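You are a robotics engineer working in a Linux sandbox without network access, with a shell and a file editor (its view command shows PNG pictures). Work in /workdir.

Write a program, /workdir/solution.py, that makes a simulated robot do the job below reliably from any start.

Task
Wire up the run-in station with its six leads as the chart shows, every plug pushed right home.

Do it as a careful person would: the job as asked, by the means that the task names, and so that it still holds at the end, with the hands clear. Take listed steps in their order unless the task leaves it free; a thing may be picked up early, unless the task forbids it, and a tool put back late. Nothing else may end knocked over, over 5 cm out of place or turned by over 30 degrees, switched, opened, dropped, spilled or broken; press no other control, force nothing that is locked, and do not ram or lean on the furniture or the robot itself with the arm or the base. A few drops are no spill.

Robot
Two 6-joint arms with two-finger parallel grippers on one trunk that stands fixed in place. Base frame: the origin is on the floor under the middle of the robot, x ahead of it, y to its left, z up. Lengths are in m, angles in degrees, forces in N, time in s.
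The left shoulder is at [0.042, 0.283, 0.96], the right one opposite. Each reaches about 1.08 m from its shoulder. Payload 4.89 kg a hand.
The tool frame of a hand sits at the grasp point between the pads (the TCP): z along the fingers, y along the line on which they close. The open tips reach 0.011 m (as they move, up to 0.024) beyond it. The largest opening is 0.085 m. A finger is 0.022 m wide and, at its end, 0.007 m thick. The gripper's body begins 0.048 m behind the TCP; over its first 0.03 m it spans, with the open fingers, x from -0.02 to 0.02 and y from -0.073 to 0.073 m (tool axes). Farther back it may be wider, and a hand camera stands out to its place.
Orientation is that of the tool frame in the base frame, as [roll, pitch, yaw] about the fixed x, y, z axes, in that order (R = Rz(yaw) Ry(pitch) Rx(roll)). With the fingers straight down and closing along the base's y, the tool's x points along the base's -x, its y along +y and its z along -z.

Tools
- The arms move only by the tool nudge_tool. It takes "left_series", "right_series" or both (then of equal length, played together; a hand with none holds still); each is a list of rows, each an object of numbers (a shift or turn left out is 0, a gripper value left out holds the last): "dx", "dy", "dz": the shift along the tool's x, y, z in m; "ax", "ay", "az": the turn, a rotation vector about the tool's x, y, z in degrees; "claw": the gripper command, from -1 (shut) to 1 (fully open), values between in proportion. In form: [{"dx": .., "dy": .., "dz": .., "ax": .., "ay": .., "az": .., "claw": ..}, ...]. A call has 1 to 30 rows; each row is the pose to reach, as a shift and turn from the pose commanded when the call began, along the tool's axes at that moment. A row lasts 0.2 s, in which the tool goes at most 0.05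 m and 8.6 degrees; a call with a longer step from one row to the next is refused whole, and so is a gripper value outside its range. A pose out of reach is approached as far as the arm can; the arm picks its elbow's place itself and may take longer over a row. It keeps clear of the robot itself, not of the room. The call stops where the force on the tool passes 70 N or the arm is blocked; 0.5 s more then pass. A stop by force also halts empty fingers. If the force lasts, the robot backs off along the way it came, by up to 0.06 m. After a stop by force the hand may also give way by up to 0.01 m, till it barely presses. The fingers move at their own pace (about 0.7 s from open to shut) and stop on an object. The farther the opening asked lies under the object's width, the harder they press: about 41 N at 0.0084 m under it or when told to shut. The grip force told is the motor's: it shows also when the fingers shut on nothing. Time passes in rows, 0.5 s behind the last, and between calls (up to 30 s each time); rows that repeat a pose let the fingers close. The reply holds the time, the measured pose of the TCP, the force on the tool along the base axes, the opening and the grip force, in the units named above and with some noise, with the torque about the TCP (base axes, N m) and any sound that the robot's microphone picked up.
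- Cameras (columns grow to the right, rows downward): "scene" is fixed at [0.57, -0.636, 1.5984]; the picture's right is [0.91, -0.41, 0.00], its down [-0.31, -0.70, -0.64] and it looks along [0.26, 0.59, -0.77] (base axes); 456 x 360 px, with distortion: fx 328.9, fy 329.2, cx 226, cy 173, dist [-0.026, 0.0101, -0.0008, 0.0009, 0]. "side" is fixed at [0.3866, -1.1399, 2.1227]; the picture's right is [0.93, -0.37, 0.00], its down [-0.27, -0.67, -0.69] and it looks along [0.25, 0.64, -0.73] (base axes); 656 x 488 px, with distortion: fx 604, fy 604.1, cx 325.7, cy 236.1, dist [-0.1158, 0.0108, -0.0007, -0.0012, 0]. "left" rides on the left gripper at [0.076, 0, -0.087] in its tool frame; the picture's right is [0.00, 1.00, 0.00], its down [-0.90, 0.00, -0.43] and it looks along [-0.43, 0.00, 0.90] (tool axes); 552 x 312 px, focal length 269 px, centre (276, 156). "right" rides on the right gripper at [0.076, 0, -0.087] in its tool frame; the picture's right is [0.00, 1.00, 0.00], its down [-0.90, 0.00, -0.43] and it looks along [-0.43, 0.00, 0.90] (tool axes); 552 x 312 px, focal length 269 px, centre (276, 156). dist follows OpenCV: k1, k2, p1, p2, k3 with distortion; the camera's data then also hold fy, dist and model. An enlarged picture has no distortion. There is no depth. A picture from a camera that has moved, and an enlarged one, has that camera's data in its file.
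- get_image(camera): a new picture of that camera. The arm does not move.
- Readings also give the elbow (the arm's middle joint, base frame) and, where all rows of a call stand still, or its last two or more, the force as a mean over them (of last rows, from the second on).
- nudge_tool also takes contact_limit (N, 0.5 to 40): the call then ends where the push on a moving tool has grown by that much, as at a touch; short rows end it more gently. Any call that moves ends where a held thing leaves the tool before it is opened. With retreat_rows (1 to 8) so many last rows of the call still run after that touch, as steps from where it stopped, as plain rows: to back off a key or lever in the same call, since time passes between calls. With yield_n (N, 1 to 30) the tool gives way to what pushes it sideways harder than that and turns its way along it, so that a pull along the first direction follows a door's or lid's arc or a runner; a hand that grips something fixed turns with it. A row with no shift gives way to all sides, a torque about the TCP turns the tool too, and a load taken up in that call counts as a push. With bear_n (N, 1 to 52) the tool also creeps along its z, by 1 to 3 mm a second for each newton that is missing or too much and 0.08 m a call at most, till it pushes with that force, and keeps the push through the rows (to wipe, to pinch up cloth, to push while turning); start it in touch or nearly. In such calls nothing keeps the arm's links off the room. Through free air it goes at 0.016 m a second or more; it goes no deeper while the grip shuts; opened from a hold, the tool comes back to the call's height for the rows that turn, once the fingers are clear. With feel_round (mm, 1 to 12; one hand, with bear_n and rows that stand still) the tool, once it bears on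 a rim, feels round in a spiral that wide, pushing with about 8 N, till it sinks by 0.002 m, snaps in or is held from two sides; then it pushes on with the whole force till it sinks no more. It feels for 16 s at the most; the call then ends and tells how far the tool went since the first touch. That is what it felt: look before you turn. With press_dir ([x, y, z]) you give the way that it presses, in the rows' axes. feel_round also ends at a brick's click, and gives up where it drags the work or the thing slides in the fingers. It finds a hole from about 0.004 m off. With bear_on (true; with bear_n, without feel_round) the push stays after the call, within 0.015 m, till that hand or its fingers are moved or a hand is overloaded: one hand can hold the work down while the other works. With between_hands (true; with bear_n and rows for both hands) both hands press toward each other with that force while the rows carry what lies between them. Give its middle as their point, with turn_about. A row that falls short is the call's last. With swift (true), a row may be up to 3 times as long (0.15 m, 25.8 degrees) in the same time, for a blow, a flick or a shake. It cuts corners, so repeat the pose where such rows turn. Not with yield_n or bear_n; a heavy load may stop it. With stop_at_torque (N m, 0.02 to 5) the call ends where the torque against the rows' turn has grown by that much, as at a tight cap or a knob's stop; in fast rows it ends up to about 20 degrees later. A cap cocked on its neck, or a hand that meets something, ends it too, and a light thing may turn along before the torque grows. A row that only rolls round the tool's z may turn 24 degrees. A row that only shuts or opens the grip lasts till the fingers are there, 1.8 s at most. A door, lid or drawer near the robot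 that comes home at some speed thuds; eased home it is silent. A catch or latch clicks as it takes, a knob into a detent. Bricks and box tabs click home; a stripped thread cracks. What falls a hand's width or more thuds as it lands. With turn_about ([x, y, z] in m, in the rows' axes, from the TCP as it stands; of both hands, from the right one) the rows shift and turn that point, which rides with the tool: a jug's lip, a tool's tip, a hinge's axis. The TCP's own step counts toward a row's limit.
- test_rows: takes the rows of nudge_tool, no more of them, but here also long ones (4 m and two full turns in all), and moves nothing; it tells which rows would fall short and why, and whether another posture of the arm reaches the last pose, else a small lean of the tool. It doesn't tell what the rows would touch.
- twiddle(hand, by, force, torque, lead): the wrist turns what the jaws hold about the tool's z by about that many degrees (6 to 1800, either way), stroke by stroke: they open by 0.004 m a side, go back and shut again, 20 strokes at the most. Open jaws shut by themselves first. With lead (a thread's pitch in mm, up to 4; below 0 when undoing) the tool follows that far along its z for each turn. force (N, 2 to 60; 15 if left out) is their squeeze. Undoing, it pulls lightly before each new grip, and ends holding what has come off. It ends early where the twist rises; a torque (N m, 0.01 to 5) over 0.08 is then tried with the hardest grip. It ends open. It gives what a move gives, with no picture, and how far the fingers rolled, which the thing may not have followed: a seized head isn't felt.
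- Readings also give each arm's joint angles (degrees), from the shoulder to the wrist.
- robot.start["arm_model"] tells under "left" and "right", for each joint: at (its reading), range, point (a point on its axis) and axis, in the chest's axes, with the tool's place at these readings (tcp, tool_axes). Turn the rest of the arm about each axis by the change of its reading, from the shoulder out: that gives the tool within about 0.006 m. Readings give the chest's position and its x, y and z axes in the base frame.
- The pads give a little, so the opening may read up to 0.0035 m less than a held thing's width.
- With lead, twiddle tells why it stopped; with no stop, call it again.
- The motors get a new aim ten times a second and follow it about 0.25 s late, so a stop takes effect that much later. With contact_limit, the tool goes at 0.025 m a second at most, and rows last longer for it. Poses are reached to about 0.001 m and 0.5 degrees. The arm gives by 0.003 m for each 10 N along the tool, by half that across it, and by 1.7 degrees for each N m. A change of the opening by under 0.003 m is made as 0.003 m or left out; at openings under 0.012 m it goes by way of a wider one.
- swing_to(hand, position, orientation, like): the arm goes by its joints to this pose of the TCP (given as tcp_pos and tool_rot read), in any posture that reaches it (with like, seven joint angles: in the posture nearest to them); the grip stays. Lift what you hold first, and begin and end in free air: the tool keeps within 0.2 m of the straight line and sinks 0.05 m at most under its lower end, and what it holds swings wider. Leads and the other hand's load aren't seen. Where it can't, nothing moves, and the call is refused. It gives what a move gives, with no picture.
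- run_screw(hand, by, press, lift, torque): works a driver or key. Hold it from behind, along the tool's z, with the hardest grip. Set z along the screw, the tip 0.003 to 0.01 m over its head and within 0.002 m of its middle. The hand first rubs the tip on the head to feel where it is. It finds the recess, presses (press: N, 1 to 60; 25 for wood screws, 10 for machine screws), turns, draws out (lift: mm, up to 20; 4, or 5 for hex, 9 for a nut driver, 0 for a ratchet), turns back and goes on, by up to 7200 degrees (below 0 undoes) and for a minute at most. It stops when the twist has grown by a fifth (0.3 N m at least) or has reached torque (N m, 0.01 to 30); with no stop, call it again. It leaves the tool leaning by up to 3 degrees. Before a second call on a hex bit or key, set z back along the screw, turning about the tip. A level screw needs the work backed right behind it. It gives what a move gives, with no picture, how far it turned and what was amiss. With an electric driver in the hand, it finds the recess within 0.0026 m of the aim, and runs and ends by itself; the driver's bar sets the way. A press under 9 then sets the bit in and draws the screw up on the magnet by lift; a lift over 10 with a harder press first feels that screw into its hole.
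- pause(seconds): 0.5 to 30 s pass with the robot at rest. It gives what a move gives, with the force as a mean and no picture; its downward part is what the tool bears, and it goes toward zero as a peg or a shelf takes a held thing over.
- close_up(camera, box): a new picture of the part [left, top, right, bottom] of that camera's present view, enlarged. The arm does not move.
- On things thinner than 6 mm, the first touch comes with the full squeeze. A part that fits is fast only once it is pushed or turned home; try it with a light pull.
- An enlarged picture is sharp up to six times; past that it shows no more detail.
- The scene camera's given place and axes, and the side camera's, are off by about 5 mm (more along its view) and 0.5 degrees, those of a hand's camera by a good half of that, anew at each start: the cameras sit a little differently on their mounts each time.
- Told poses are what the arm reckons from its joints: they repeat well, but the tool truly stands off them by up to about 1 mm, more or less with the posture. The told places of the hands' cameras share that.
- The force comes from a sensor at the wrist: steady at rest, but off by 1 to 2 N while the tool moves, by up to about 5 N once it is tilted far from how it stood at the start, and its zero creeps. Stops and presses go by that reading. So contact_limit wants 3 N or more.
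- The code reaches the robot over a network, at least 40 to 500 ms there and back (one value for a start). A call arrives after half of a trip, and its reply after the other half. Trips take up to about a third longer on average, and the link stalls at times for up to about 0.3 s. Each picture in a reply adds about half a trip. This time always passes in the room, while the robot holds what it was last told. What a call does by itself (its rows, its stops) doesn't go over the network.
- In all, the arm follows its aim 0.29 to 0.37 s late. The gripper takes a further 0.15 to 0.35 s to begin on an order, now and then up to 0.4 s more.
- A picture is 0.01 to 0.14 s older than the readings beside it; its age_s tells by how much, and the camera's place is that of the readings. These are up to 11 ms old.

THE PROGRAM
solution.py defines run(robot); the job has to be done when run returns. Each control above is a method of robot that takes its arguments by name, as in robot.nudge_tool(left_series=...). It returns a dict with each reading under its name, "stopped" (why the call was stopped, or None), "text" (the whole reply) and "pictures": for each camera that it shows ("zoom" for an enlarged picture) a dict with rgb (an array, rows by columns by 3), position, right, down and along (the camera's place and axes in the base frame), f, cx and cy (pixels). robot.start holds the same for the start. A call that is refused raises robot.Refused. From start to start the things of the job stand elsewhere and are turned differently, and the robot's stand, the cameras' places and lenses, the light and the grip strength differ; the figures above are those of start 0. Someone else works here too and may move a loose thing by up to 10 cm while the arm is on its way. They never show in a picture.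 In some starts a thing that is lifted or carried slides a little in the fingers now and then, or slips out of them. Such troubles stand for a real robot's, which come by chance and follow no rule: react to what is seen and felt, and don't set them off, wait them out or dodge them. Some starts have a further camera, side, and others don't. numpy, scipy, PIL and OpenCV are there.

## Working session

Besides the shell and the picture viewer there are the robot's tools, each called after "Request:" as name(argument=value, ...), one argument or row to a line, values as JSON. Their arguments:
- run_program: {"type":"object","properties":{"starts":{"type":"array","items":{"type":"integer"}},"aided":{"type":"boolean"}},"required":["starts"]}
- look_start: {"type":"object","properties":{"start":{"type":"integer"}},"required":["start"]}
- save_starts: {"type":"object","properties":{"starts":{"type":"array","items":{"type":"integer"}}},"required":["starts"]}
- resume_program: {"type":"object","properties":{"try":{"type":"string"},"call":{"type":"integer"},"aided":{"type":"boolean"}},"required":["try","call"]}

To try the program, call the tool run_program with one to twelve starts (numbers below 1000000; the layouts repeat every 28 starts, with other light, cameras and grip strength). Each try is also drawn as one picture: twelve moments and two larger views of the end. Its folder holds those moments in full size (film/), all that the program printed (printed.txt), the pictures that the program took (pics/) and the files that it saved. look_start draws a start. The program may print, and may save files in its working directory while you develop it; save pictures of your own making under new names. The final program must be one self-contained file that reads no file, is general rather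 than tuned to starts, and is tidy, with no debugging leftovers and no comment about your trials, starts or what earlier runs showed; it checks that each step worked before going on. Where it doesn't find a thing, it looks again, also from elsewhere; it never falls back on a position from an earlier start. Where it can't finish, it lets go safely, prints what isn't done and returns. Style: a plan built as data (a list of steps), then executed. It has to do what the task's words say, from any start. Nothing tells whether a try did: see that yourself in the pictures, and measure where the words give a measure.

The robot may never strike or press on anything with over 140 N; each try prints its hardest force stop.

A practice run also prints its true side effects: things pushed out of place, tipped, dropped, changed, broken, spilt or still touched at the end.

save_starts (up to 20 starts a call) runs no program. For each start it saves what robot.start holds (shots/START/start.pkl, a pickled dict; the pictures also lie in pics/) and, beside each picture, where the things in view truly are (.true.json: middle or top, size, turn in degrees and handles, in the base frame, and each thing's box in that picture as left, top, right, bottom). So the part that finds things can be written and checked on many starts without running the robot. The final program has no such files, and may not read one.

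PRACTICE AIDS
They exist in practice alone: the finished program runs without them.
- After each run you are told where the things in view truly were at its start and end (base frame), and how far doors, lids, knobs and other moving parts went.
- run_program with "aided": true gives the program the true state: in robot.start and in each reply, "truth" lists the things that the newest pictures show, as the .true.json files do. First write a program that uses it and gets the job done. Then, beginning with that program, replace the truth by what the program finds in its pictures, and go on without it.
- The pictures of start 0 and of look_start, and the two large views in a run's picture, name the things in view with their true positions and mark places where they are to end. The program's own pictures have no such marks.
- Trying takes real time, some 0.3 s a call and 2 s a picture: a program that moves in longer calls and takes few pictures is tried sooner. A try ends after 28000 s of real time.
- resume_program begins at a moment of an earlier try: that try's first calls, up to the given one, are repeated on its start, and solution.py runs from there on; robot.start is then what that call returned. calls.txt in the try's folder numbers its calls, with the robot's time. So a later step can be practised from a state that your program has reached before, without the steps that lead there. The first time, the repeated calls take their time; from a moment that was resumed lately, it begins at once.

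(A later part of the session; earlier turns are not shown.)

```bash
cd /workdir && cp -r src dev/src_planJ && cat src/6_leads.py src/5_setup.py
```

```text
# ----------------------------------------------------------- looking for plugs

# Stances of the camera: yaw, tilt, elevation, distance.
OVERHEAD = [(0, -8, 82, 0.43), (0, 0, 75, 0.42), (0, 10, 65, 0.42), (0, 20, 55, 0.42)]
NEARBY = [(yaw, tilt, elevation, distance)
          for yaw, tilt, elevation in ((55, 0, 68), (40, 10, 62), (20, 15, 58), (0, 15, 55),
                                       (-20, 15, 58), (-40, 10, 62), (-55, 0, 68))
          for distance in (0.24, 0.29)]
# Sweeps for loose plugs, tried in turn: the height they lie at, stances, x and the y of each picture.
SWEEPS = [(0.0, OVERHEAD, -0.12, (0.45, 0.15, -0.15, -0.45)),
          (0.0, OVERHEAD[2:], -0.12, (0.52, 0.27, 0.0, -0.27, -0.52)),
          (UNIT_HEIGHT, OVERHEAD, 0.05, (0.3, 0.0, -0.3))]
LIKELY = 0.33           # the least score that counts as a plug
SURE = 0.55             # and the score that ends the search for it


def vacant(cell, lead):
    """The sockets that a lead still has to be plugged into, from left to right."""
    return sorted((s for s in SOCKETS if s.lead == lead and s not in cell.plugged), key=lambda s: -s.y)


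def is_over_unit(plug):
    x, y = plug.pose[:2, 3]
    return any(-0.01 < x < min(unit.depth + 0.01, 0.14) and abs(y - unit.y) < unit.width / 2 + 0.012
               for unit in UNITS.values())


def points_off_table(plug):
    """Whether a lead that ran straight on from its plug would hang well over the table's edge."""
    return within_table(*transform(levelled(plug.pose), [-LEAD_LENGTH, 0, 0])[:2]) < -0.2


def leftness(plug):
    """Grows as a plug lies farther left, and as it points that way."""
    return plug.pose[1, 3] + 0.25 * plug.pose[1, 0]


def sweep(cell, leads, support, stances, x, places):
    """Take a row of pictures. Returns the plugs of some leads that show in them: (score, Plug)."""
    sightings = []
    for y in sorted(places, reverse=cell.both[1].parked):
        view = cell.look([x, y, support], stances, 1.4)
        if view is None:
            continue
        for lead in leads:
            for score, plug in spot_plugs(view, lead, cell.plugged, support, [x, y], (0.54, 0.30)):
                score -= 0.3 * abs(plug.pose[1, 3] - y) + 0.15 * cell.tried(lead, "look", plug.pose, 0.02)
                if support == 0:
                    sightings.append((score - 0.3 * (within_table(*plug.pose[:2, 3]) < 0.015), plug))
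                elif is_over_unit(plug) and not on_edge(plug):
                    sightings.append((score - 0.2 * (lead in PLAIN), plug))
    return sightings


def survey(cell):
    """Look for the loose plugs and allot them to the vacant sockets, a lead's left one to its left socket."""
    def best(lead, least):
        plugs = []
        for score, plug in sorted(sightings, key=lambda sighting: -sighting[0]):
            if plug.lead == lead and score > least and all(apart(plug.pose, p.pose) > 0.03 for p in plugs):
                plugs.append(plug)
        return sorted(plugs[:len(vacant(cell, lead))], key=leftness, reverse=True)

    sightings, cell.wing = [], 0
    for pictures in SWEEPS:
        wanted = [lead for lead in SHAPES if len(best(lead, SURE)) < len(vacant(cell, lead))]
        if wanted:
            sightings += sweep(cell, wanted, *pictures)
    cell.loose = {}
    for lead in SHAPES:
        plugs, sockets = best(lead, LIKELY), vacant(cell, lead)
        note('survey', lead, [np.r_[p.pose[:3, 3] * 1e3, angles(p.pose)[0]].round().astype(int).tolist() for p in plugs])
        if len(plugs) == 1:
            sockets.sort(key=lambda socket: abs(socket.y - leftness(plugs[0])))
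        cell.loose.update(zip(sockets, plugs))


def settle_on(views, plug):
    """Fit a roughly known plug to some views, however it may have rolled. Returns it and the misfit."""
    is_round, fits = SHAPES[plug.lead].round, []
    guesses = [(roll, "loose") for roll in ((0,) if is_round else (0, 90, 45, -45))]
    for roll, state in guesses + [(0, "tinted")] * (plug.lead == "white"):
        start = laid(plug.lead, plug.pose[:3, 3], angles(plug.pose)[0], roll, support_of(plug))
        fitted, misfit = fit_plug(views, start, (0.004, 0.004, 0.003, 0.1 if is_round else 8, 5, 10), state)
        fits.append((fitted, misfit + (0.015 if roll else 0)))
    return min(fits, key=lambda fit: fit[1])


def examine(cell, socket):
    """Look at a socket's plug from two sides. Returns it as it lies now, and the views."""
    plug, views, seen = cell.loose[socket], [], False
    for side in (1, -1, 1):
        place = plug.pose[:3, 3]
        if len(views) == 2 and (views[0].shows(place, 45) or not seen):
            break
        view = cell.look(place, [(side * yaw, *rest) for yaw, *rest in NEARBY], 2)
        if view is None:
            cell.failures.append((plug.lead, "look", plug.pose))
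            raise Setback(f"the {plug.lead} plug is out of sight")
        views = views[-1:] + [view]
        found = spot_plugs(view, plug.lead, cell.plugged, support_of(plug), place, (0.14, 0.14))
        if found and found[0][0] > LIKELY:
            plug, seen = found[0][1], True
    fitted, misfit = settle_on(views, plug)
    note('examined', plug.lead, fitted.pose[:3, 3] * 1e3, angles(fitted.pose), seen, round(misfit, 2))
    lettering = support_of(fitted) and plug.lead in PLAIN and (misfit > 0.25 or on_edge(fitted))
    if not seen or misfit > 0.36 or lettering or (support_of(fitted) and not is_over_unit(fitted)):
        cell.failures.append((plug.lead, "look", plug.pose))
        raise Setback(f"the {plug.lead} plug is no longer where it was")
    swung = fitted.pose[:3, 0] @ cell.loose[socket].pose[:3, 0] < 0.9
    if swung and points_off_table(fitted) and partner(socket) not in cell.plugged:
        raise Setback(f"the {plug.lead} lead may have slid over the table's edge")
    cell.loose[socket] = fitted
    return fitted, views


def look_over(cell, plug):
    """A view from above of the table about a plug."""
    view = cell.look([-0.12, np.clip(plug.pose[1, 3], -0.45, 0.45), 0], OVERHEAD, 1.4)
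    if view is None:
        raise Setback(f"the {plug.lead} plug is out of sight")
    return view


def crowding(views, plug, pose, half_length, widths, heights, among=SHAPES):
    """How many square mm of a strip on either side of a pose's x axis other leads run through."""
    along, across = np.arange(-half_length, half_length, 1.5 * MM), np.arange(*widths, 1.5 * MM)
    grid = np.stack(np.meshgrid(along, np.r_[across, -across], 0, indexing="ij"), -1).reshape(-1, 1, 3)
    points = transform(pose, grid) * [1, 1, 0] + np.outer(np.add(heights, support_of(plug)), [0, 0, 1])
    leads = [lead for lead in among if lead != plug.lead and not (support_of(plug) and lead in PLAIN)]
    shown = np.ones((len(leads),) + points.shape[:2])
    for view in views:
        pixels = view.project(points)
        metal = painted(view, [transform(plug.pose, plug_parts(plug.lead)[2])], 3)
        blind = sample(metal | (unit_mask(view) & (support_of(plug) == 0)), pixels)
        for layer, lead in zip(shown, leads):
            np.minimum(layer, sample(lead_maps(view)[lead], pixels) * ~blind, out=layer)
    return 2.25 * np.sum((shown > 0.5).any((0, 2)))


def covering(views, plug, among=SHAPES):
    """How many square mm of a plug other leads lie over."""
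    shape = SHAPES[plug.lead]
    heights = [shape.height + CABLE / 2, 0.02]
    return crowding(views, plug, levelled(plug.pose), 0.024, (0, shape.width / 2), heights, among)


def trace_cable(view, plug, plugged):
    """Follow a plug's cable over the table. Returns a pose every 5 mm, with x toward the plug."""
    sheet = level_sheet([-0.12, plug.pose[1, 3], CABLE / 2], (0.7, 0.36), MM)
    image = blur(view.flatten(sheet, loose_map(view, plug.lead, plugged)), 1.2)
    place = transform(plug.pose, [-SHAPES[plug.lead].length / 2 - RELIEF, 0, 0]) * [1, 1, 0] + [0, 0, CABLE / 2]
    heading, bends, poses = angles(plug.pose)[0], np.arange(-40, 41, 4), []
    while len(poses) < 70:
        rays = np.array([-turn(heading + bend)[:, 0] for bend in bends])
        ahead = place + rays[:, None] * np.arange(3, 24)[:, None] * MM
        scores = sample(image, sheet.pixel(ahead)).mean(1) - 0.002 * np.abs(bends)
        if scores.max() < 0.15:
            break
        heading += bends[scores.argmax()]
        place = place + 5 * MM * rays[scores.argmax()]
        poses.append(frame(place, turn(heading)))
    return poses


def leash(cell, socket):
    """Where the other end of a plug's lead is (x, y), and how far from there the plug may be carried."""
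    place = cell.loose[socket].pose[:2, 3]
    other = partner(socket)
    if other in cell.plugged:
        return mouth(other)[:2], max(SPAN, np.linalg.norm(place - mouth(other)[:2]))
    end = cell.loose.get(other, cell.loose[socket]).pose[:2, 3]
    return end, max(SPAN, np.linalg.norm(place - end) + 0.04)


def free_places(cell, socket, view):
    """Places on the table to lay a plug down at, near it and clear of the leads; the best first.

    Places come late at which the plug would spring forward again (back along its cable), the lead would
    loop and roll it over (near its other end), the cable would bow out over the table's edge,
    or a loose lead that rides along on the plug would come near that edge.
    """
    plug = cell.loose[socket]
    sheet = level_sheet([-0.13, plug.pose[1, 3], CABLE], (0.5, 0.34), 2 * MM)
    away = np.linalg.norm(sheet.points()[..., :2] - plug.pose[:2, 3], axis=-1)
    shown = {lead: view.flatten(sheet, loose_map(view, lead, cell.plugged)) > 0.45 for lead in SHAPES}
    shown[plug.lead] &= away > 0.1
    taken = np.any(list(shown.values()), 0)
    rider = any(len(vacant(cell, lead)) == 2 and shown[lead][away < 0.03].sum() > 15 for lead in SHAPES)
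    room = cv2.distanceTransform(np.uint8(~taken), cv2.DIST_L2, 3) * 2
    side = SHAPES[plug.lead].width / 2 + 0.010
    outline = np.array(list(product(np.linspace(-0.028, 0.024, 14), np.linspace(-side, side, 9), [0])))
    middles = np.array(list(product(np.arange(-0.21, -0.075, 0.005),
                                    np.clip(plug.pose[1, 3], -0.43, 0.43) + np.arange(-0.16, 0.161, 0.01),
                                    [SHAPES[plug.lead].height / 2])))
    shifts = middles[:, :2] - plug.pose[:2, 3]
    way = np.linalg.norm(shifts, axis=1)
    end, span = leash(cell, socket)
    known = cell.plugged | set(cell.loose)
    stretch = np.linalg.norm(middles[:, :2] - end, axis=1)
    heading = pointing(socket) * np.clip((pointing(socket) * angles(plug.pose)[0] + 90) % 360 - 90, 0, 100)
    effort = (100 * np.maximum(way, 0.06 - way) + 400 * np.maximum(0, -shifts @ turn(heading)[:2, 0])
              + 1000 * np.maximum(0, stretch - span) + 150 * np.maximum(0, 0.3 - stretch) * (partner(socket) in known)
              + 150 * np.maximum(0, -0.18 - middles[:, 0]) + 600 * np.maximum(0, -0.15 - middles[:, 0]) * rider)
    for lead, kind, pose in cell.failures:
        if (lead, kind) == (plug.lead, "lay"):
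            effort += 12 * (np.linalg.norm(middles[:, :2] - pose[:2, 3], axis=1) < 0.025)
    places = []
    for yaw in {90, *(max(0, abs(heading) - swing) for swing in (0, 25, 50))}:
        rotation = turn(pointing(socket) * yaw)
        free = sample(room, sheet.pixel(middles[:, None] + outline @ rotation.T))
        overhang = np.maximum(0, TABLE_EDGE + 0.06 - middles[:, 0] + BOW * rotation[0, 0])
        costs = (effort + 60 * (free < 2).mean(1) + 2 * np.maximum(0, 10 - free.min(1)) + 0.2 * abs(yaw - abs(heading))
                 + overhang * (200 if partner(socket) in cell.plugged else 600))
        places += [(cost, frame(middle, rotation)) for cost, middle in zip(costs, middles)]
    return [pose for _, pose in sorted(places, key=lambda place: place[0])]


def standing_out(cell, socket):
    """How far the plug stands out of its seat in a socket; None if it is not there."""
    for yaw in (0, 30, -30):
        plug = Plug(socket.lead, seated(socket))
        view = cell.look(plug.pose[:3, 3], [(yaw, 0, 74, 0.22), (yaw, 10, 66, 0.24), (yaw, 20, 56, 0.26)], 3)
        if view is None:
            continue
        plug, misfit = fit_plug([view], plug, (0.006, 0.0007, 0.0002, 0.1, 0.5, 1), "seated")
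        note('standing out', socket.name, (plug.pose[:3, 3] - seated(socket)[:3, 3]) * 1e3, round(misfit, 2))
        if misfit < 0.35:
            return seated(socket)[0, 3] - plug.pose[0, 3]
    return None


# ------------------------------------------------------------- getting set up

# From where to look for the station: hand, place of the TCP (base frame), bearing.
LOOKOUTS = [(0, (0.64, 0.12), 0), (1, (0.64, -0.12), 0), (1, (0.45, -0.42), -45), (0, (0.45, 0.42), 45),
            (1, (0.50, -0.15), -15), (0, (0.50, 0.15), 15), (1, (0.15, -0.75), -85), (0, (0.15, 0.75), 85)]
# Views of the sockets for the left hand (mirrored for the right): y, yaw, tilt, elevation, distance.
SOCKET_VIEWS = [(0, 0, 35, 35, 0.25), (0, -25, 35, 35, 0.26), (0, 15, 20, 50, 0.24),
                (0.15, 0, 15, 40, 0.22), (0.31, 0, 35, 35, 0.27), (-0.28, -25, 35, 35, 0.27)]


def calibrate(hand):
    """Fit the station's pose, as this arm reckons it, to the sockets. Returns whether that worked."""
    views, pads = [], []
    for y, yaw, *stance in SOCKET_VIEWS:
        point = [0, y * hand.sign, SOCKET_HEIGHT]
        pose = aimed_at(point, yaw * hand.sign, *stance)
        if hand.spare(pose) < 0.01:
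            continue
        hand.travel(pose, gap=FULL_GAP)
        views.append(hand.picture(point, 2))
        if len(pads) < 2:
            own = hand.picture(transform(pose, [0.011, 0, -0.012]), 1.35)
            own.pose = CAMERA
            pads = [(own, point, pixel) for point, pixel in find_pads(own)]
        for span in (0.017, 0.005):
            sightings = []
            for view in views:
                view.pose = inverse(hand.station) @ view.told @ hand.mount
                found = [(socket, find_socket(view, socket, span)) for socket in SOCKETS if view.shows(mouth(socket))]
                sightings += [(view, mouth(socket), view.project(at)) for socket, at in found if at is not None]
            if len(sightings) < 3:
                return False
            hand.station, hand.mount, misses = adjust(hand.station, sightings, pads)
    return len(views) >= 3 and np.sum(misses < MM) >= 10


def locate_station(cell):
    """Find the station from high above, then by its sockets with every hand that reaches it."""
    for index, place, bearing in LOOKOUTS:
        scout = cell.both[index]
        cell.make_room(scout)
        cell.located = False
        for hand in cell.both:
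            hand.station = np.eye(4)
        scout.move(frame([*place, 1.26], fingers_down(bearing, 7)), gap=FULL_GAP)
        score, station = find_station(scout.picture(), bearing)
        if score < 0.55:
            continue
        cell.located = True
        for hand in (scout, cell.both[1 - index]):
            hand.station = station
            if calibrate(hand):
                cell.hands.append(hand)
                station = hand.station
        if cell.hands:
            return
    raise Setback("the station was not found")
```

```bash
cd /workdir && cat src/4_hands.py src/3_plugs.py
```

```text
# ------------------------------------------------------------------- the robot

def aimed_at(point, yaw, tilt, elevation, distance):
    """The tool pose from which the hand's camera sees a point from this far and this high."""
    rotation = fingers_down(yaw, tilt)
    eye = np.asarray(point) - distance * turn(yaw, elevation)[:, 0]
    return frame(eye - rotation @ CAMERA[:3, 3], rotation)


class Hand:
    """One arm with its gripper and camera. Its poses and forces are in the station's frame."""

    def __init__(self, cell, side):
        self.cell, self.side = cell, side
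        self.sign = 1 if side == "left" else -1
        self.station = np.eye(4)
        self.mount = np.eye(4)
        self.tones = []
        self.parked = False
        self.holding = None         # the lead between the fingers

    def reading(self, name):
        return self.cell.reply[f"{self.side}_{name}"]

    @property
    def pose(self):
        return inverse(self.station) @ frame(self.reading("tcp_pos"), turn(*self.reading("tool_rot")[::-1]))

    @property
    def force(self):
        return np.array(self.reading("ft_force")) @ self.station[:3, :3]

    @property
    def gap(self):
        return self.reading("finger_gap")

    def spare(self, pose):
        return spare_reach(self.side, self.station @ pose)

    def nudge(self, poses, gap=None, **options):
        """Run through poses, one a row. Returns why the robot stopped early, if it did."""
        self.parked = False
        for first in range(0, len(poses), 30):
            start = self.pose if first == 0 else poses[first - 1]
            rows = [dict(zip(("dx", "dy", "dz", "ax", "ay", "az"), between(start, pose).tolist()))
                    for pose in poses[first:first + 30]]
            if gap is not None:
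                for row in rows:
                    row["claw"] = float(np.clip(2 * gap / FULL_GAP - 1, -1, 1))
            stopped = self.cell.call("nudge_tool", **{self.side + "_series": rows}, **options)["stopped"]
            if stopped:
                return stopped
        return None

    def move(self, *goals, stride=0.045, settle=1, **options):
        poses = [self.pose]
        for goal in goals:
            poses += course(poses[-1], goal, stride, 8)
        return self.nudge(poses[1:] + poses[-1:] * settle, **options)

    def shift(self, shift, **options):
        return self.move(shifted(self.pose, shift), **options)

    def set_gap(self, gap):
        self.nudge([self.pose] * 4, gap=gap)

    def route(self, goal, gap):
        """Waypoints of a way to goal that keeps clear of the station and above the leads; None if there is none."""
        start, boxes = self.pose, obstacles(self.cell.plugged)
        margin = min(0.012, clearance(start, gap, boxes), clearance(goal, gap, boxes)) - 2 * MM
        floor = min(0.09, lowest(start, gap), lowest(goal, gap)) - 6 * MM
        spare = min(0.005, self.spare(start), self.spare(goal)) - 2 * MM

        def raised(pose, height, back):
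            return shifted(pose, [min(0, back - pose[0, 3]), 0, max(0, height - pose[2, 3])])

        routes = [[goal]]
        for height, back in ((0.12, 1), (0.12, -0.10), (0.16, 1), (0.24, 1), (0.16, -0.12), (0.28, -0.18)):
            routes.append([raised(start, height, 1), raised(start, height, back),
                           raised(goal, height, back), raised(goal, height, 1), goal])
        for ahead, yaw, route in product((0, 0.12), (0, 90, -90), routes[1:]):
            middle = frame((route[1][:3, 3] + route[2][:3, 3]) / 2 + [ahead, 0, 0], fingers_down(yaw, 10))
            routes.append(route[:2] + [middle] + route[2:])
        for route in routes:
            legs = [(a, b) for a, b in zip([start] + route, route) if not np.allclose(a, b)]
            poses = [pose for a, b in legs for pose in course(a, b, 0.015, 6)]
            if (all(self.spare(pose) > spare and lowest(pose, gap) > floor for pose in poses)
                    and all(clearance(pose, gap, boxes, 0.012) > margin for pose in poses)):
                return [b for _, b in legs] or [goal]
        return None

    def way_to(self, goal, gap):
        route = self.route(goal, gap)
        if route is None:
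            raise Setback(f"there is no free way for the {self.side} hand")
        return route

    def travel(self, goal, gap=None, **options):
        self.cell.make_room(self)
        stopped = self.move(*self.way_to(goal, max(self.gap, gap or 0)), gap=gap, **options)
        if stopped or not self.is_at(goal):
            raise Setback(f"the {self.side} hand did not arrive")

    def is_at(self, goal):
        left = between(self.pose, goal)
        return np.linalg.norm(left[:3]) < 0.012 and np.linalg.norm(left[3:]) < 4

    def park(self):
        if not self.parked:
            rest = inverse(self.station) @ frame([0.48, 0.5 * self.sign, 1.14], fingers_down())
            self.move(*(self.way_to(rest, self.gap) if self.cell.located else [rest]), settle=0)
            self.parked = True

    def picture(self, point=None, zoom=1.0):
        """A picture from the hand's camera, enlarged about a point if one is given."""
        if point is None:
            view = View(self.cell.call("get_image", camera=self.side)["pictures"][self.side])
        else:
            local = transform(inverse(self.pose @ CAMERA @ self.mount), point)
            half = PICTURE / 2 / zoom
            middle = np.clip(PICTURE / 2 + FOCAL * local[:2] / local[2], half, PICTURE - half)
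            box = np.clip(np.r_[middle - half, middle + half], 0, np.tile(PICTURE, 2))
            view = View(self.cell.call("close_up", camera=self.side, box=box.tolist())["pictures"]["zoom"])
        view.pose = inverse(self.station) @ view.told @ self.mount
        view.tool, view.gap = inverse(self.station) @ view.told @ inverse(CAMERA), self.gap
        if self.cell.located:
            tone = table_tone(view)
            self.tones += [] if tone is None else [tone]
            view.tone = np.median(self.tones, 0) if tone is None and self.tones else tone
        return view


class Cell:
    """The robot and what it knows of the job."""

    def __init__(self, robot):
        self.robot = robot
        self.reply = dict(robot.start)
        self.snaps = 0
        self.both = [Hand(self, "left"), Hand(self, "right")]
        self.hands = []
        self.located = False
        self.wing = 0               # the side of the driver (1 or -1) that the lead in work runs to
        self.loose = {}             # for a vacant socket, its plug as last seen
        self.hauled = set()         # sockets by whose plug a lead has been drawn outward
        self.plugged = set()
        self.pressed = set()        # sockets whose plug has snapped in or has had the hardest push
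        self.doubtful = set()       # sockets whose plug has to be looked at
        self.proud = set()          # sockets whose plug will not go right home
        self.idle = 0
        self.tries = Counter()
        self.failures = []          # (lead, kind of try, place), so as to try elsewhere next

    def call(self, tool, **arguments):
        try:
            reply = getattr(self.robot, tool)(**arguments)
        except self.robot.Refused as refusal:
            raise Setback(f"{tool} was refused: {refusal}") from refusal
        self.reply.update(reply)
        heard = " ".join(line for line in reply["text"].splitlines() if line.startswith("heard"))
        self.snaps += heard.count("snap")
        if "pop" in heard:
            self.doubtful |= self.plugged
        return reply

    def vacate(self, socket):
        for sockets in (self.plugged, self.pressed, self.doubtful, self.proud):
            sockets.discard(socket)

    def tried(self, lead, kind, pose, radius):
        return sum(old[:2] == (lead, kind) and apart(old[2], pose) < radius for old in self.failures)

    def make_room(self, hand):
        for other in self.both:
            if other is not hand:
                other.park()

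    def able(self, poses):
        """The hands that reach all these poses: first the one on the side of the work, else the one that is out."""
        return sorted((hand for hand in self.hands if all(hand.spare(pose) > 0.008 for pose in poses)),
                      key=lambda hand: (hand.sign == -self.wing, hand.parked))

    def look(self, point, stances, zoom):
        """Picture a point from the first stance (yaw, tilt, elevation, distance) that a hand can take."""
        boxes = obstacles(self.plugged)
        for stance in stances:
            pose = aimed_at(point, *stance)
            for hand in self.able([pose]):
                if clearance(pose, FULL_GAP, boxes) > 0.015 and hand.route(pose, FULL_GAP):
                    hand.travel(pose, gap=FULL_GAP)
                    return hand.picture(point, zoom)
        return None


# ----------------------------------------------------------- leads and plugs

Plug = namedtuple("Plug", "lead pose")
PLAIN = ("black", "white")      # leads whose colour is also that of metal, lettering or the units
LIKE_COLOURED = {"black": ("POWER UNIT", "LAMP"), "white": ("READER", "NETWORK")}


def support_of(plug):
    """The height of what a plug lies on: the table or a unit."""
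    return UNIT_HEIGHT if plug.pose[2, 3] > UNIT_HEIGHT - 0.005 else 0.0


def on_edge(plug):
    return abs(plug.pose[2, 1]) > 0.7


def girth(plug):
    """A plug's width and height as it lies: flat, rolled or on its edge."""
    body = plug_parts(plug.lead)[0] * [0, 1, 1] @ (inverse(levelled(plug.pose)) @ plug.pose)[:3, :3].T
    return 2 * body[:, 1].max(), 2 * body[:, 2].max()


def laid(lead, place, heading, roll, support):
    """A plug that lies on a support."""
    plug = Plug(lead, frame([*place[:2], support], turn(heading, 0, roll)))
    return plug._replace(pose=shifted(plug.pose, [0, 0, girth(plug)[1] / 2]))


def log_colours(view):
    """Brightness, red over green and green over blue, on a log scale."""
    logs = np.log(blur(view.rgb.astype(np.float32), 0.6) + 8)
    return np.dstack([logs.mean(-1), logs[..., 0] - logs[..., 1], logs[..., 1] - logs[..., 2]])


def painted(view, solids, grow=0):
    """Which pixels of a view show any of these convex point sets."""
    mask = np.zeros(view.rgb.shape[:2], np.uint8)
    for points in solids:
        if transform(inverse(view.pose), points)[:, 2].min() > 0.01:
            fill(mask, view.project(points), 1)
    return cv2.dilate(mask, np.ones((2 * grow + 1,) * 2, np.uint8)) > 0


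def corners(low, high):
    return np.array(list(product(*zip(low, high))), float)


def finger_mask(view):
    tip, half = fingertip(view.gap), view.gap / 2
    blocks = [((-0.011, half, tip - 0.038), (0.011, half + 0.007, tip)),
              ((-0.008, half, tip - 0.050), (0.008, half + 0.013, tip - 0.006)),
              ((-0.018, half, -0.07), (0.018, half + 0.032, tip - 0.038))]
    return painted(view, [transform(view.tool, corners(*block) * [1, sign, 1])
                          for block in blocks for sign in (-1, 1)], 2)


def unit_mask(view, floor=0.0):
    """Pixels that show the units, from some height up."""
    return painted(view, [np.maximum(corners(*box), [-1, -1, floor]) for box in obstacles(())[:-1]], 1)


def within_table(x, y):
    """How far places lie inside the table's front edge and ends."""
    return np.minimum(x - TABLE_EDGE, TABLE_END - np.abs(y))


def table_places(view):
    """For every pixel, the x and y at which its ray comes down to the table's height."""
    rows, columns = np.indices(view.rgb.shape[:2])
    rays = np.dstack([columns - view.centre[0], rows - view.centre[1], np.full(rows.shape, view.focal)])
    rays = rays @ view.pose[:3, :3].T
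    return [view.pose[axis, 3] - rays[..., axis] * view.pose[2, 3] / np.minimum(rays[..., 2], -1) for axis in (0, 1)]


def table_mask(view):
    """Pixels that look down on the strip of table in front of the units."""
    x, y = table_places(view)
    return (within_table(x, y) > 0.005) & (x < -0.005) & ~finger_mask(view)


def table_tone(view):
    """The table's colour in this view, or None if too little of it shows."""
    mask = table_mask(view)
    return np.median(log_colours(view)[mask], 0) if mask.mean() > 0.2 else None


def lead_maps(view):
    """For each lead, how well every pixel fits its colour (0 to 1), judged against the table's."""
    if view.maps is None:
        light, red, yellow = np.moveaxis(log_colours(view) - view.tone, -1, 0).astype(np.float32)
        bare = (table_mask(view) & (np.abs(red) < 0.06) & (np.abs(yellow) < 0.09)).astype(np.float32)
        around = [cv2.resize(blur(cv2.resize(image, None, fx=1 / 6, fy=1 / 6, interpolation=cv2.INTER_AREA), 5),
                             bare.shape[::-1]) for image in (light * bare, bare)]
        overall = np.median(light[bare > 0]) if bare.mean() > 0.02 else 0
        light = light - (around[0] + 0.03 * overall) / (around[1] + 0.03)
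        maps = {"red": ramp(red, 0.22, 0.55),
                "green": ramp(0.7 * yellow - red, 0.28, 0.7) * ramp(-red, 0.12, 0.28),
                "blue": ramp(-yellow, 0.35, 0.6) * ramp(-red, 0.15, 0.3),
                "yellow": ramp(yellow, 0.28, 0.7) * ramp(red, -0.3, -0.15)}
        plain = 1 - ramp(np.max(list(maps.values()), 0), 0, 0.3)
        grey = -0.45 * red - 0.9 * yellow
        maps["white"] = plain * ramp(grey, 0.06, 0.15) * ramp(light, -0.3, -0.1)
        maps["black"] = plain * ramp(grey, 0.02, 0.12) * ramp(-light, 0.25, 0.55)
        for lead in PLAIN:
            maps[lead] *= within_table(*table_places(view)) > 0
        maps["grey"] = plain * np.maximum(ramp(grey, 0.06, 0.15), ramp(-light, 0.7, 1.1))
        view.maps = maps
    return view.maps


def loose_map(view, lead, plugged, support=0.0):
    """A lead's colour map, blank where no loose lead at the height of a support can show."""
    inserted = [transform(seated(socket), part) for socket in plugged for part in plug_parts(socket.lead)]
    hidden = finger_mask(view) | painted(view, inserted, 2)
    if support:
        alike = [corners(*unit_box(UNITS[name])) for name in LIKE_COLOURED.get(lead, ())]
        hidden |= painted(view, [corners(*LAMP_TOWER)] + alike, 2)
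    else:
        hidden |= unit_mask(view, 0 if lead in PLAIN else 0.016)
    return np.where(hidden, 0, lead_maps(view)[lead]).astype(np.float32)


def sample(image, pixels):
    pixels = np.clip(np.rint(pixels).astype(int), 0, np.array(image.shape[1::-1]) - 1)
    return image[pixels[..., 1], pixels[..., 0]]


def plug_likeness(image, sheet, places, lead, heading, roll):
    """How much a lead's colour map looks like a plug, flat or on edge, at each of some places."""
    shape = SHAPES[lead]
    half, side = shape.length / 2, (shape.height if roll else shape.width) / 2
    nose = half + (shape.tip if lead in PLAIN else 0)

    def zone(back, front, inner, outer):
        grid = np.stack(np.meshgrid(np.linspace(back, front, 6), (-1, 1), np.linspace(inner, outer, 3), indexing="ij"))
        points = np.stack([grid[0], grid[1] * grid[2], 0 * grid[0]], -1) @ turn(heading).T
        return sample(image, places[:, None, None, None] + sheet.pixel(sheet.origin + points))

    body = zone(2 * MM - half, half - 2 * MM, 0.55 * side, side - 1.3 * MM).min(2).mean((1, 2))
    cable = zone(-half - 0.022, -half - 3 * MM, 0, 2 * MM).max((2, 3)).mean(1)
    flanks = zone(-half, half, side + 3 * MM, side + 5 * MM).mean((1, 2, 3))
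    shoulders = zone(-half - 0.014, -half - 4 * MM, 5 * MM, 7 * MM).mean((1, 2, 3))
    ahead = zone(nose + 4 * MM, nose + 0.014, 1.5 * MM, 7.5 * MM).max((2, 3)).mean(1)
    return body * (0.6 + 0.4 * cable) - 0.5 * flanks - 0.4 * shoulders - 0.4 * ahead - (0.2 if roll else 0)


def spot_plugs(view, lead, plugged, support, middle, extent):
    """Plugs of one colour that lie at the height of a support: (score, Plug), best first."""
    sheet = level_sheet([*middle[:2], support + 0.6 * SHAPES[lead].height], np.add(extent, 0.09), MM)
    image = view.flatten(sheet, loose_map(view, lead, plugged, support))
    places = np.argwhere(cv2.blur(image, (8, 8))[45:-45, 45:-45] > 0.66)[:, ::-1] + 45
    places = places[places.sum(1) % 2 == 0]
    if not len(places):
        return []
    places = places[np.linspace(0, len(places) - 1, min(len(places), 1500)).astype(int)]
    stances = list(product(np.arange(-180, 180, 7.5), (0,) if SHAPES[lead].round else (0, 90)))
    scores = np.array([plug_likeness(image, sheet, places, lead, *stance) for stance in stances])
    best, found = scores.max(0), []
    while best.max() > 0.25 and len(found) < 4:
        index = best.argmax()
        plug = laid(lead, sheet.point(*places[index]), *stances[scores[:, index].argmax()], support)
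        found.append((float(best[index]), plug))
        best[np.linalg.norm(places - places[index], axis=1) < 24] = 0
    return found


def outside(outline, pixels):
    """How far pixels lie outside the convex hull of an outline (below zero inside)."""
    hull = outline[cv2.convexHull(outline.astype(np.float32), returnPoints=False)[:, 0]]
    edges = np.roll(hull, -1, 0) - hull
    normals = edges[:, ::-1] * [1, -1] / (np.linalg.norm(edges, axis=1, keepdims=True) + 1e-9)
    return (pixels @ normals.T - (hull * normals).sum(1)).max(1)


class Outline:
    """Compares the outline of a plug with the pixels of its colour in one view.

    The plug is "loose", "held", "seated" or "tinted": flat on the table, whose colour its lower sides take on.
    The metal tip is left out, except for a black or white plug in the fingers' shade:
    that one is told from the table behind it by being grey, as its tip is.
    A seated plug's front is left out too, since the unit mirrors it.
    """

    def __init__(self, view, plug, softness, state):
        self.view, self.softness = view, softness
        self.scale = view.focal / transform(inverse(view.pose), plug.pose[:3, 3])[2]
        shape, (body, relief, tip) = SHAPES[plug.lead], plug_parts(plug.lead)
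        rounding = 0.9 * MM if shape.round else 1.8 * MM
        core = body * (1 - rounding / np.abs(body).max(0))
        self.parts = [(np.maximum(core, [-1, -1, 1.3 * MM]) if state == "tinted" else core, rounding), (relief, 0)]
        maps, plain = lead_maps(view), plug.lead in PLAIN
        shown = maps[plug.lead]
        weight = 1 - np.max([maps[lead] for lead in SHAPES if lead not in PLAIN + (plug.lead,)], 0)
        if plain and state == "held":
            shown = maps["grey"]
            self.parts.append((tip, 0))
        else:
            from_behind = transform(inverse(plug.pose), view.pose[:3, 3])[0] < -0.03
            weight *= 1 - np.max([maps[lead] for lead in PLAIN if lead != plug.lead], 0)
            weight[painted(view, [transform(plug.pose, tip)], int(self.scale * MM))] = from_behind and not plain
        unseen = finger_mask(view)
        if state == "seated":
            front = prism(0.04, shape.length / 2 - 0.006, shape.width + 0.012, shape.height, False)
            unseen |= painted(view, [transform(plug.pose, front)])
        elif plain and (state == "held" or support_of(plug) == 0):
            unseen |= unit_mask(view)
        weight[unseen] = 0
        inner = painted(view, [transform(plug.pose, body)]) & ~unseen
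        self.cover = shown[inner].mean() if inner.any() else 0.0
        stride = max(1, int(self.scale * softness / 2))
        pixels = np.argwhere(np.ones(weight.shape, bool)[::stride, ::stride])[:, ::-1] * stride
        pixels = pixels[np.linalg.norm(pixels - view.project(plug.pose[:3, 3]), axis=1) < 0.032 * self.scale]
        pixels = pixels[np.abs(self.distance(plug.pose, pixels)) < 2.5 * softness]
        cable = transform(plug.pose, prism(-shape.length / 2 - RELIEF, -0.05, 0.007, 0.007, True, 2))
        weight[painted(view, [cable])] = 0
        self.pixels = pixels
        self.weight = sample(weight, pixels) * stride / self.scale / MM / np.sqrt(softness / MM)
        sigma = 0.45 * softness * self.scale
        self.seen = sample(blur(shown * weight, sigma) / (blur(weight, sigma) + 1e-3), pixels)

    def distance(self, pose, pixels):
        return np.min([outside(self.view.project(transform(pose, part)), pixels) / self.scale - rounding
                       for part, rounding in self.parts], 0)

    def residuals(self, pose, bleed):
        inside = 0.5 - 0.5 * np.tanh(1.7 * (self.distance(pose, self.pixels) - bleed) / self.softness)
        return self.weight * (inside - self.seen)


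def fit_plug(views, plug, doubt, state="loose"):
    """Refine a plug's pose by its outline in some views.

    doubt gives how far off each of its six coordinates may be. Returns the plug and the misfit (0 to 1).
    """
    x, doubt = np.zeros(7), np.r_[doubt, 0.4 * MM]
    for softness in (2.5 * MM, 1.2 * MM, 0.6 * MM):
        start = plug._replace(pose=plug.pose @ twist((x * doubt)[:6]))
        outlines = [Outline(view, start, softness, state) for view in views]

        def residuals(x):
            *change, bleed = x * doubt
            return np.concatenate([o.residuals(plug.pose @ twist(np.array(change)), bleed) for o in outlines] + [x])

        result = least_squares(residuals, x, ftol=1e-3, max_nfev=10)
        x = result.x
    weight = sum(outline.weight @ outline.weight for outline in outlines)
    misfit = np.sqrt((result.fun[:-7] @ result.fun[:-7] + 1) / (weight + 1))
    shows = max(outline.cover for outline in outlines) > 0.3
    return plug._replace(pose=plug.pose @ twist((x * doubt)[:6])), float(misfit) if shows else 1.0
```

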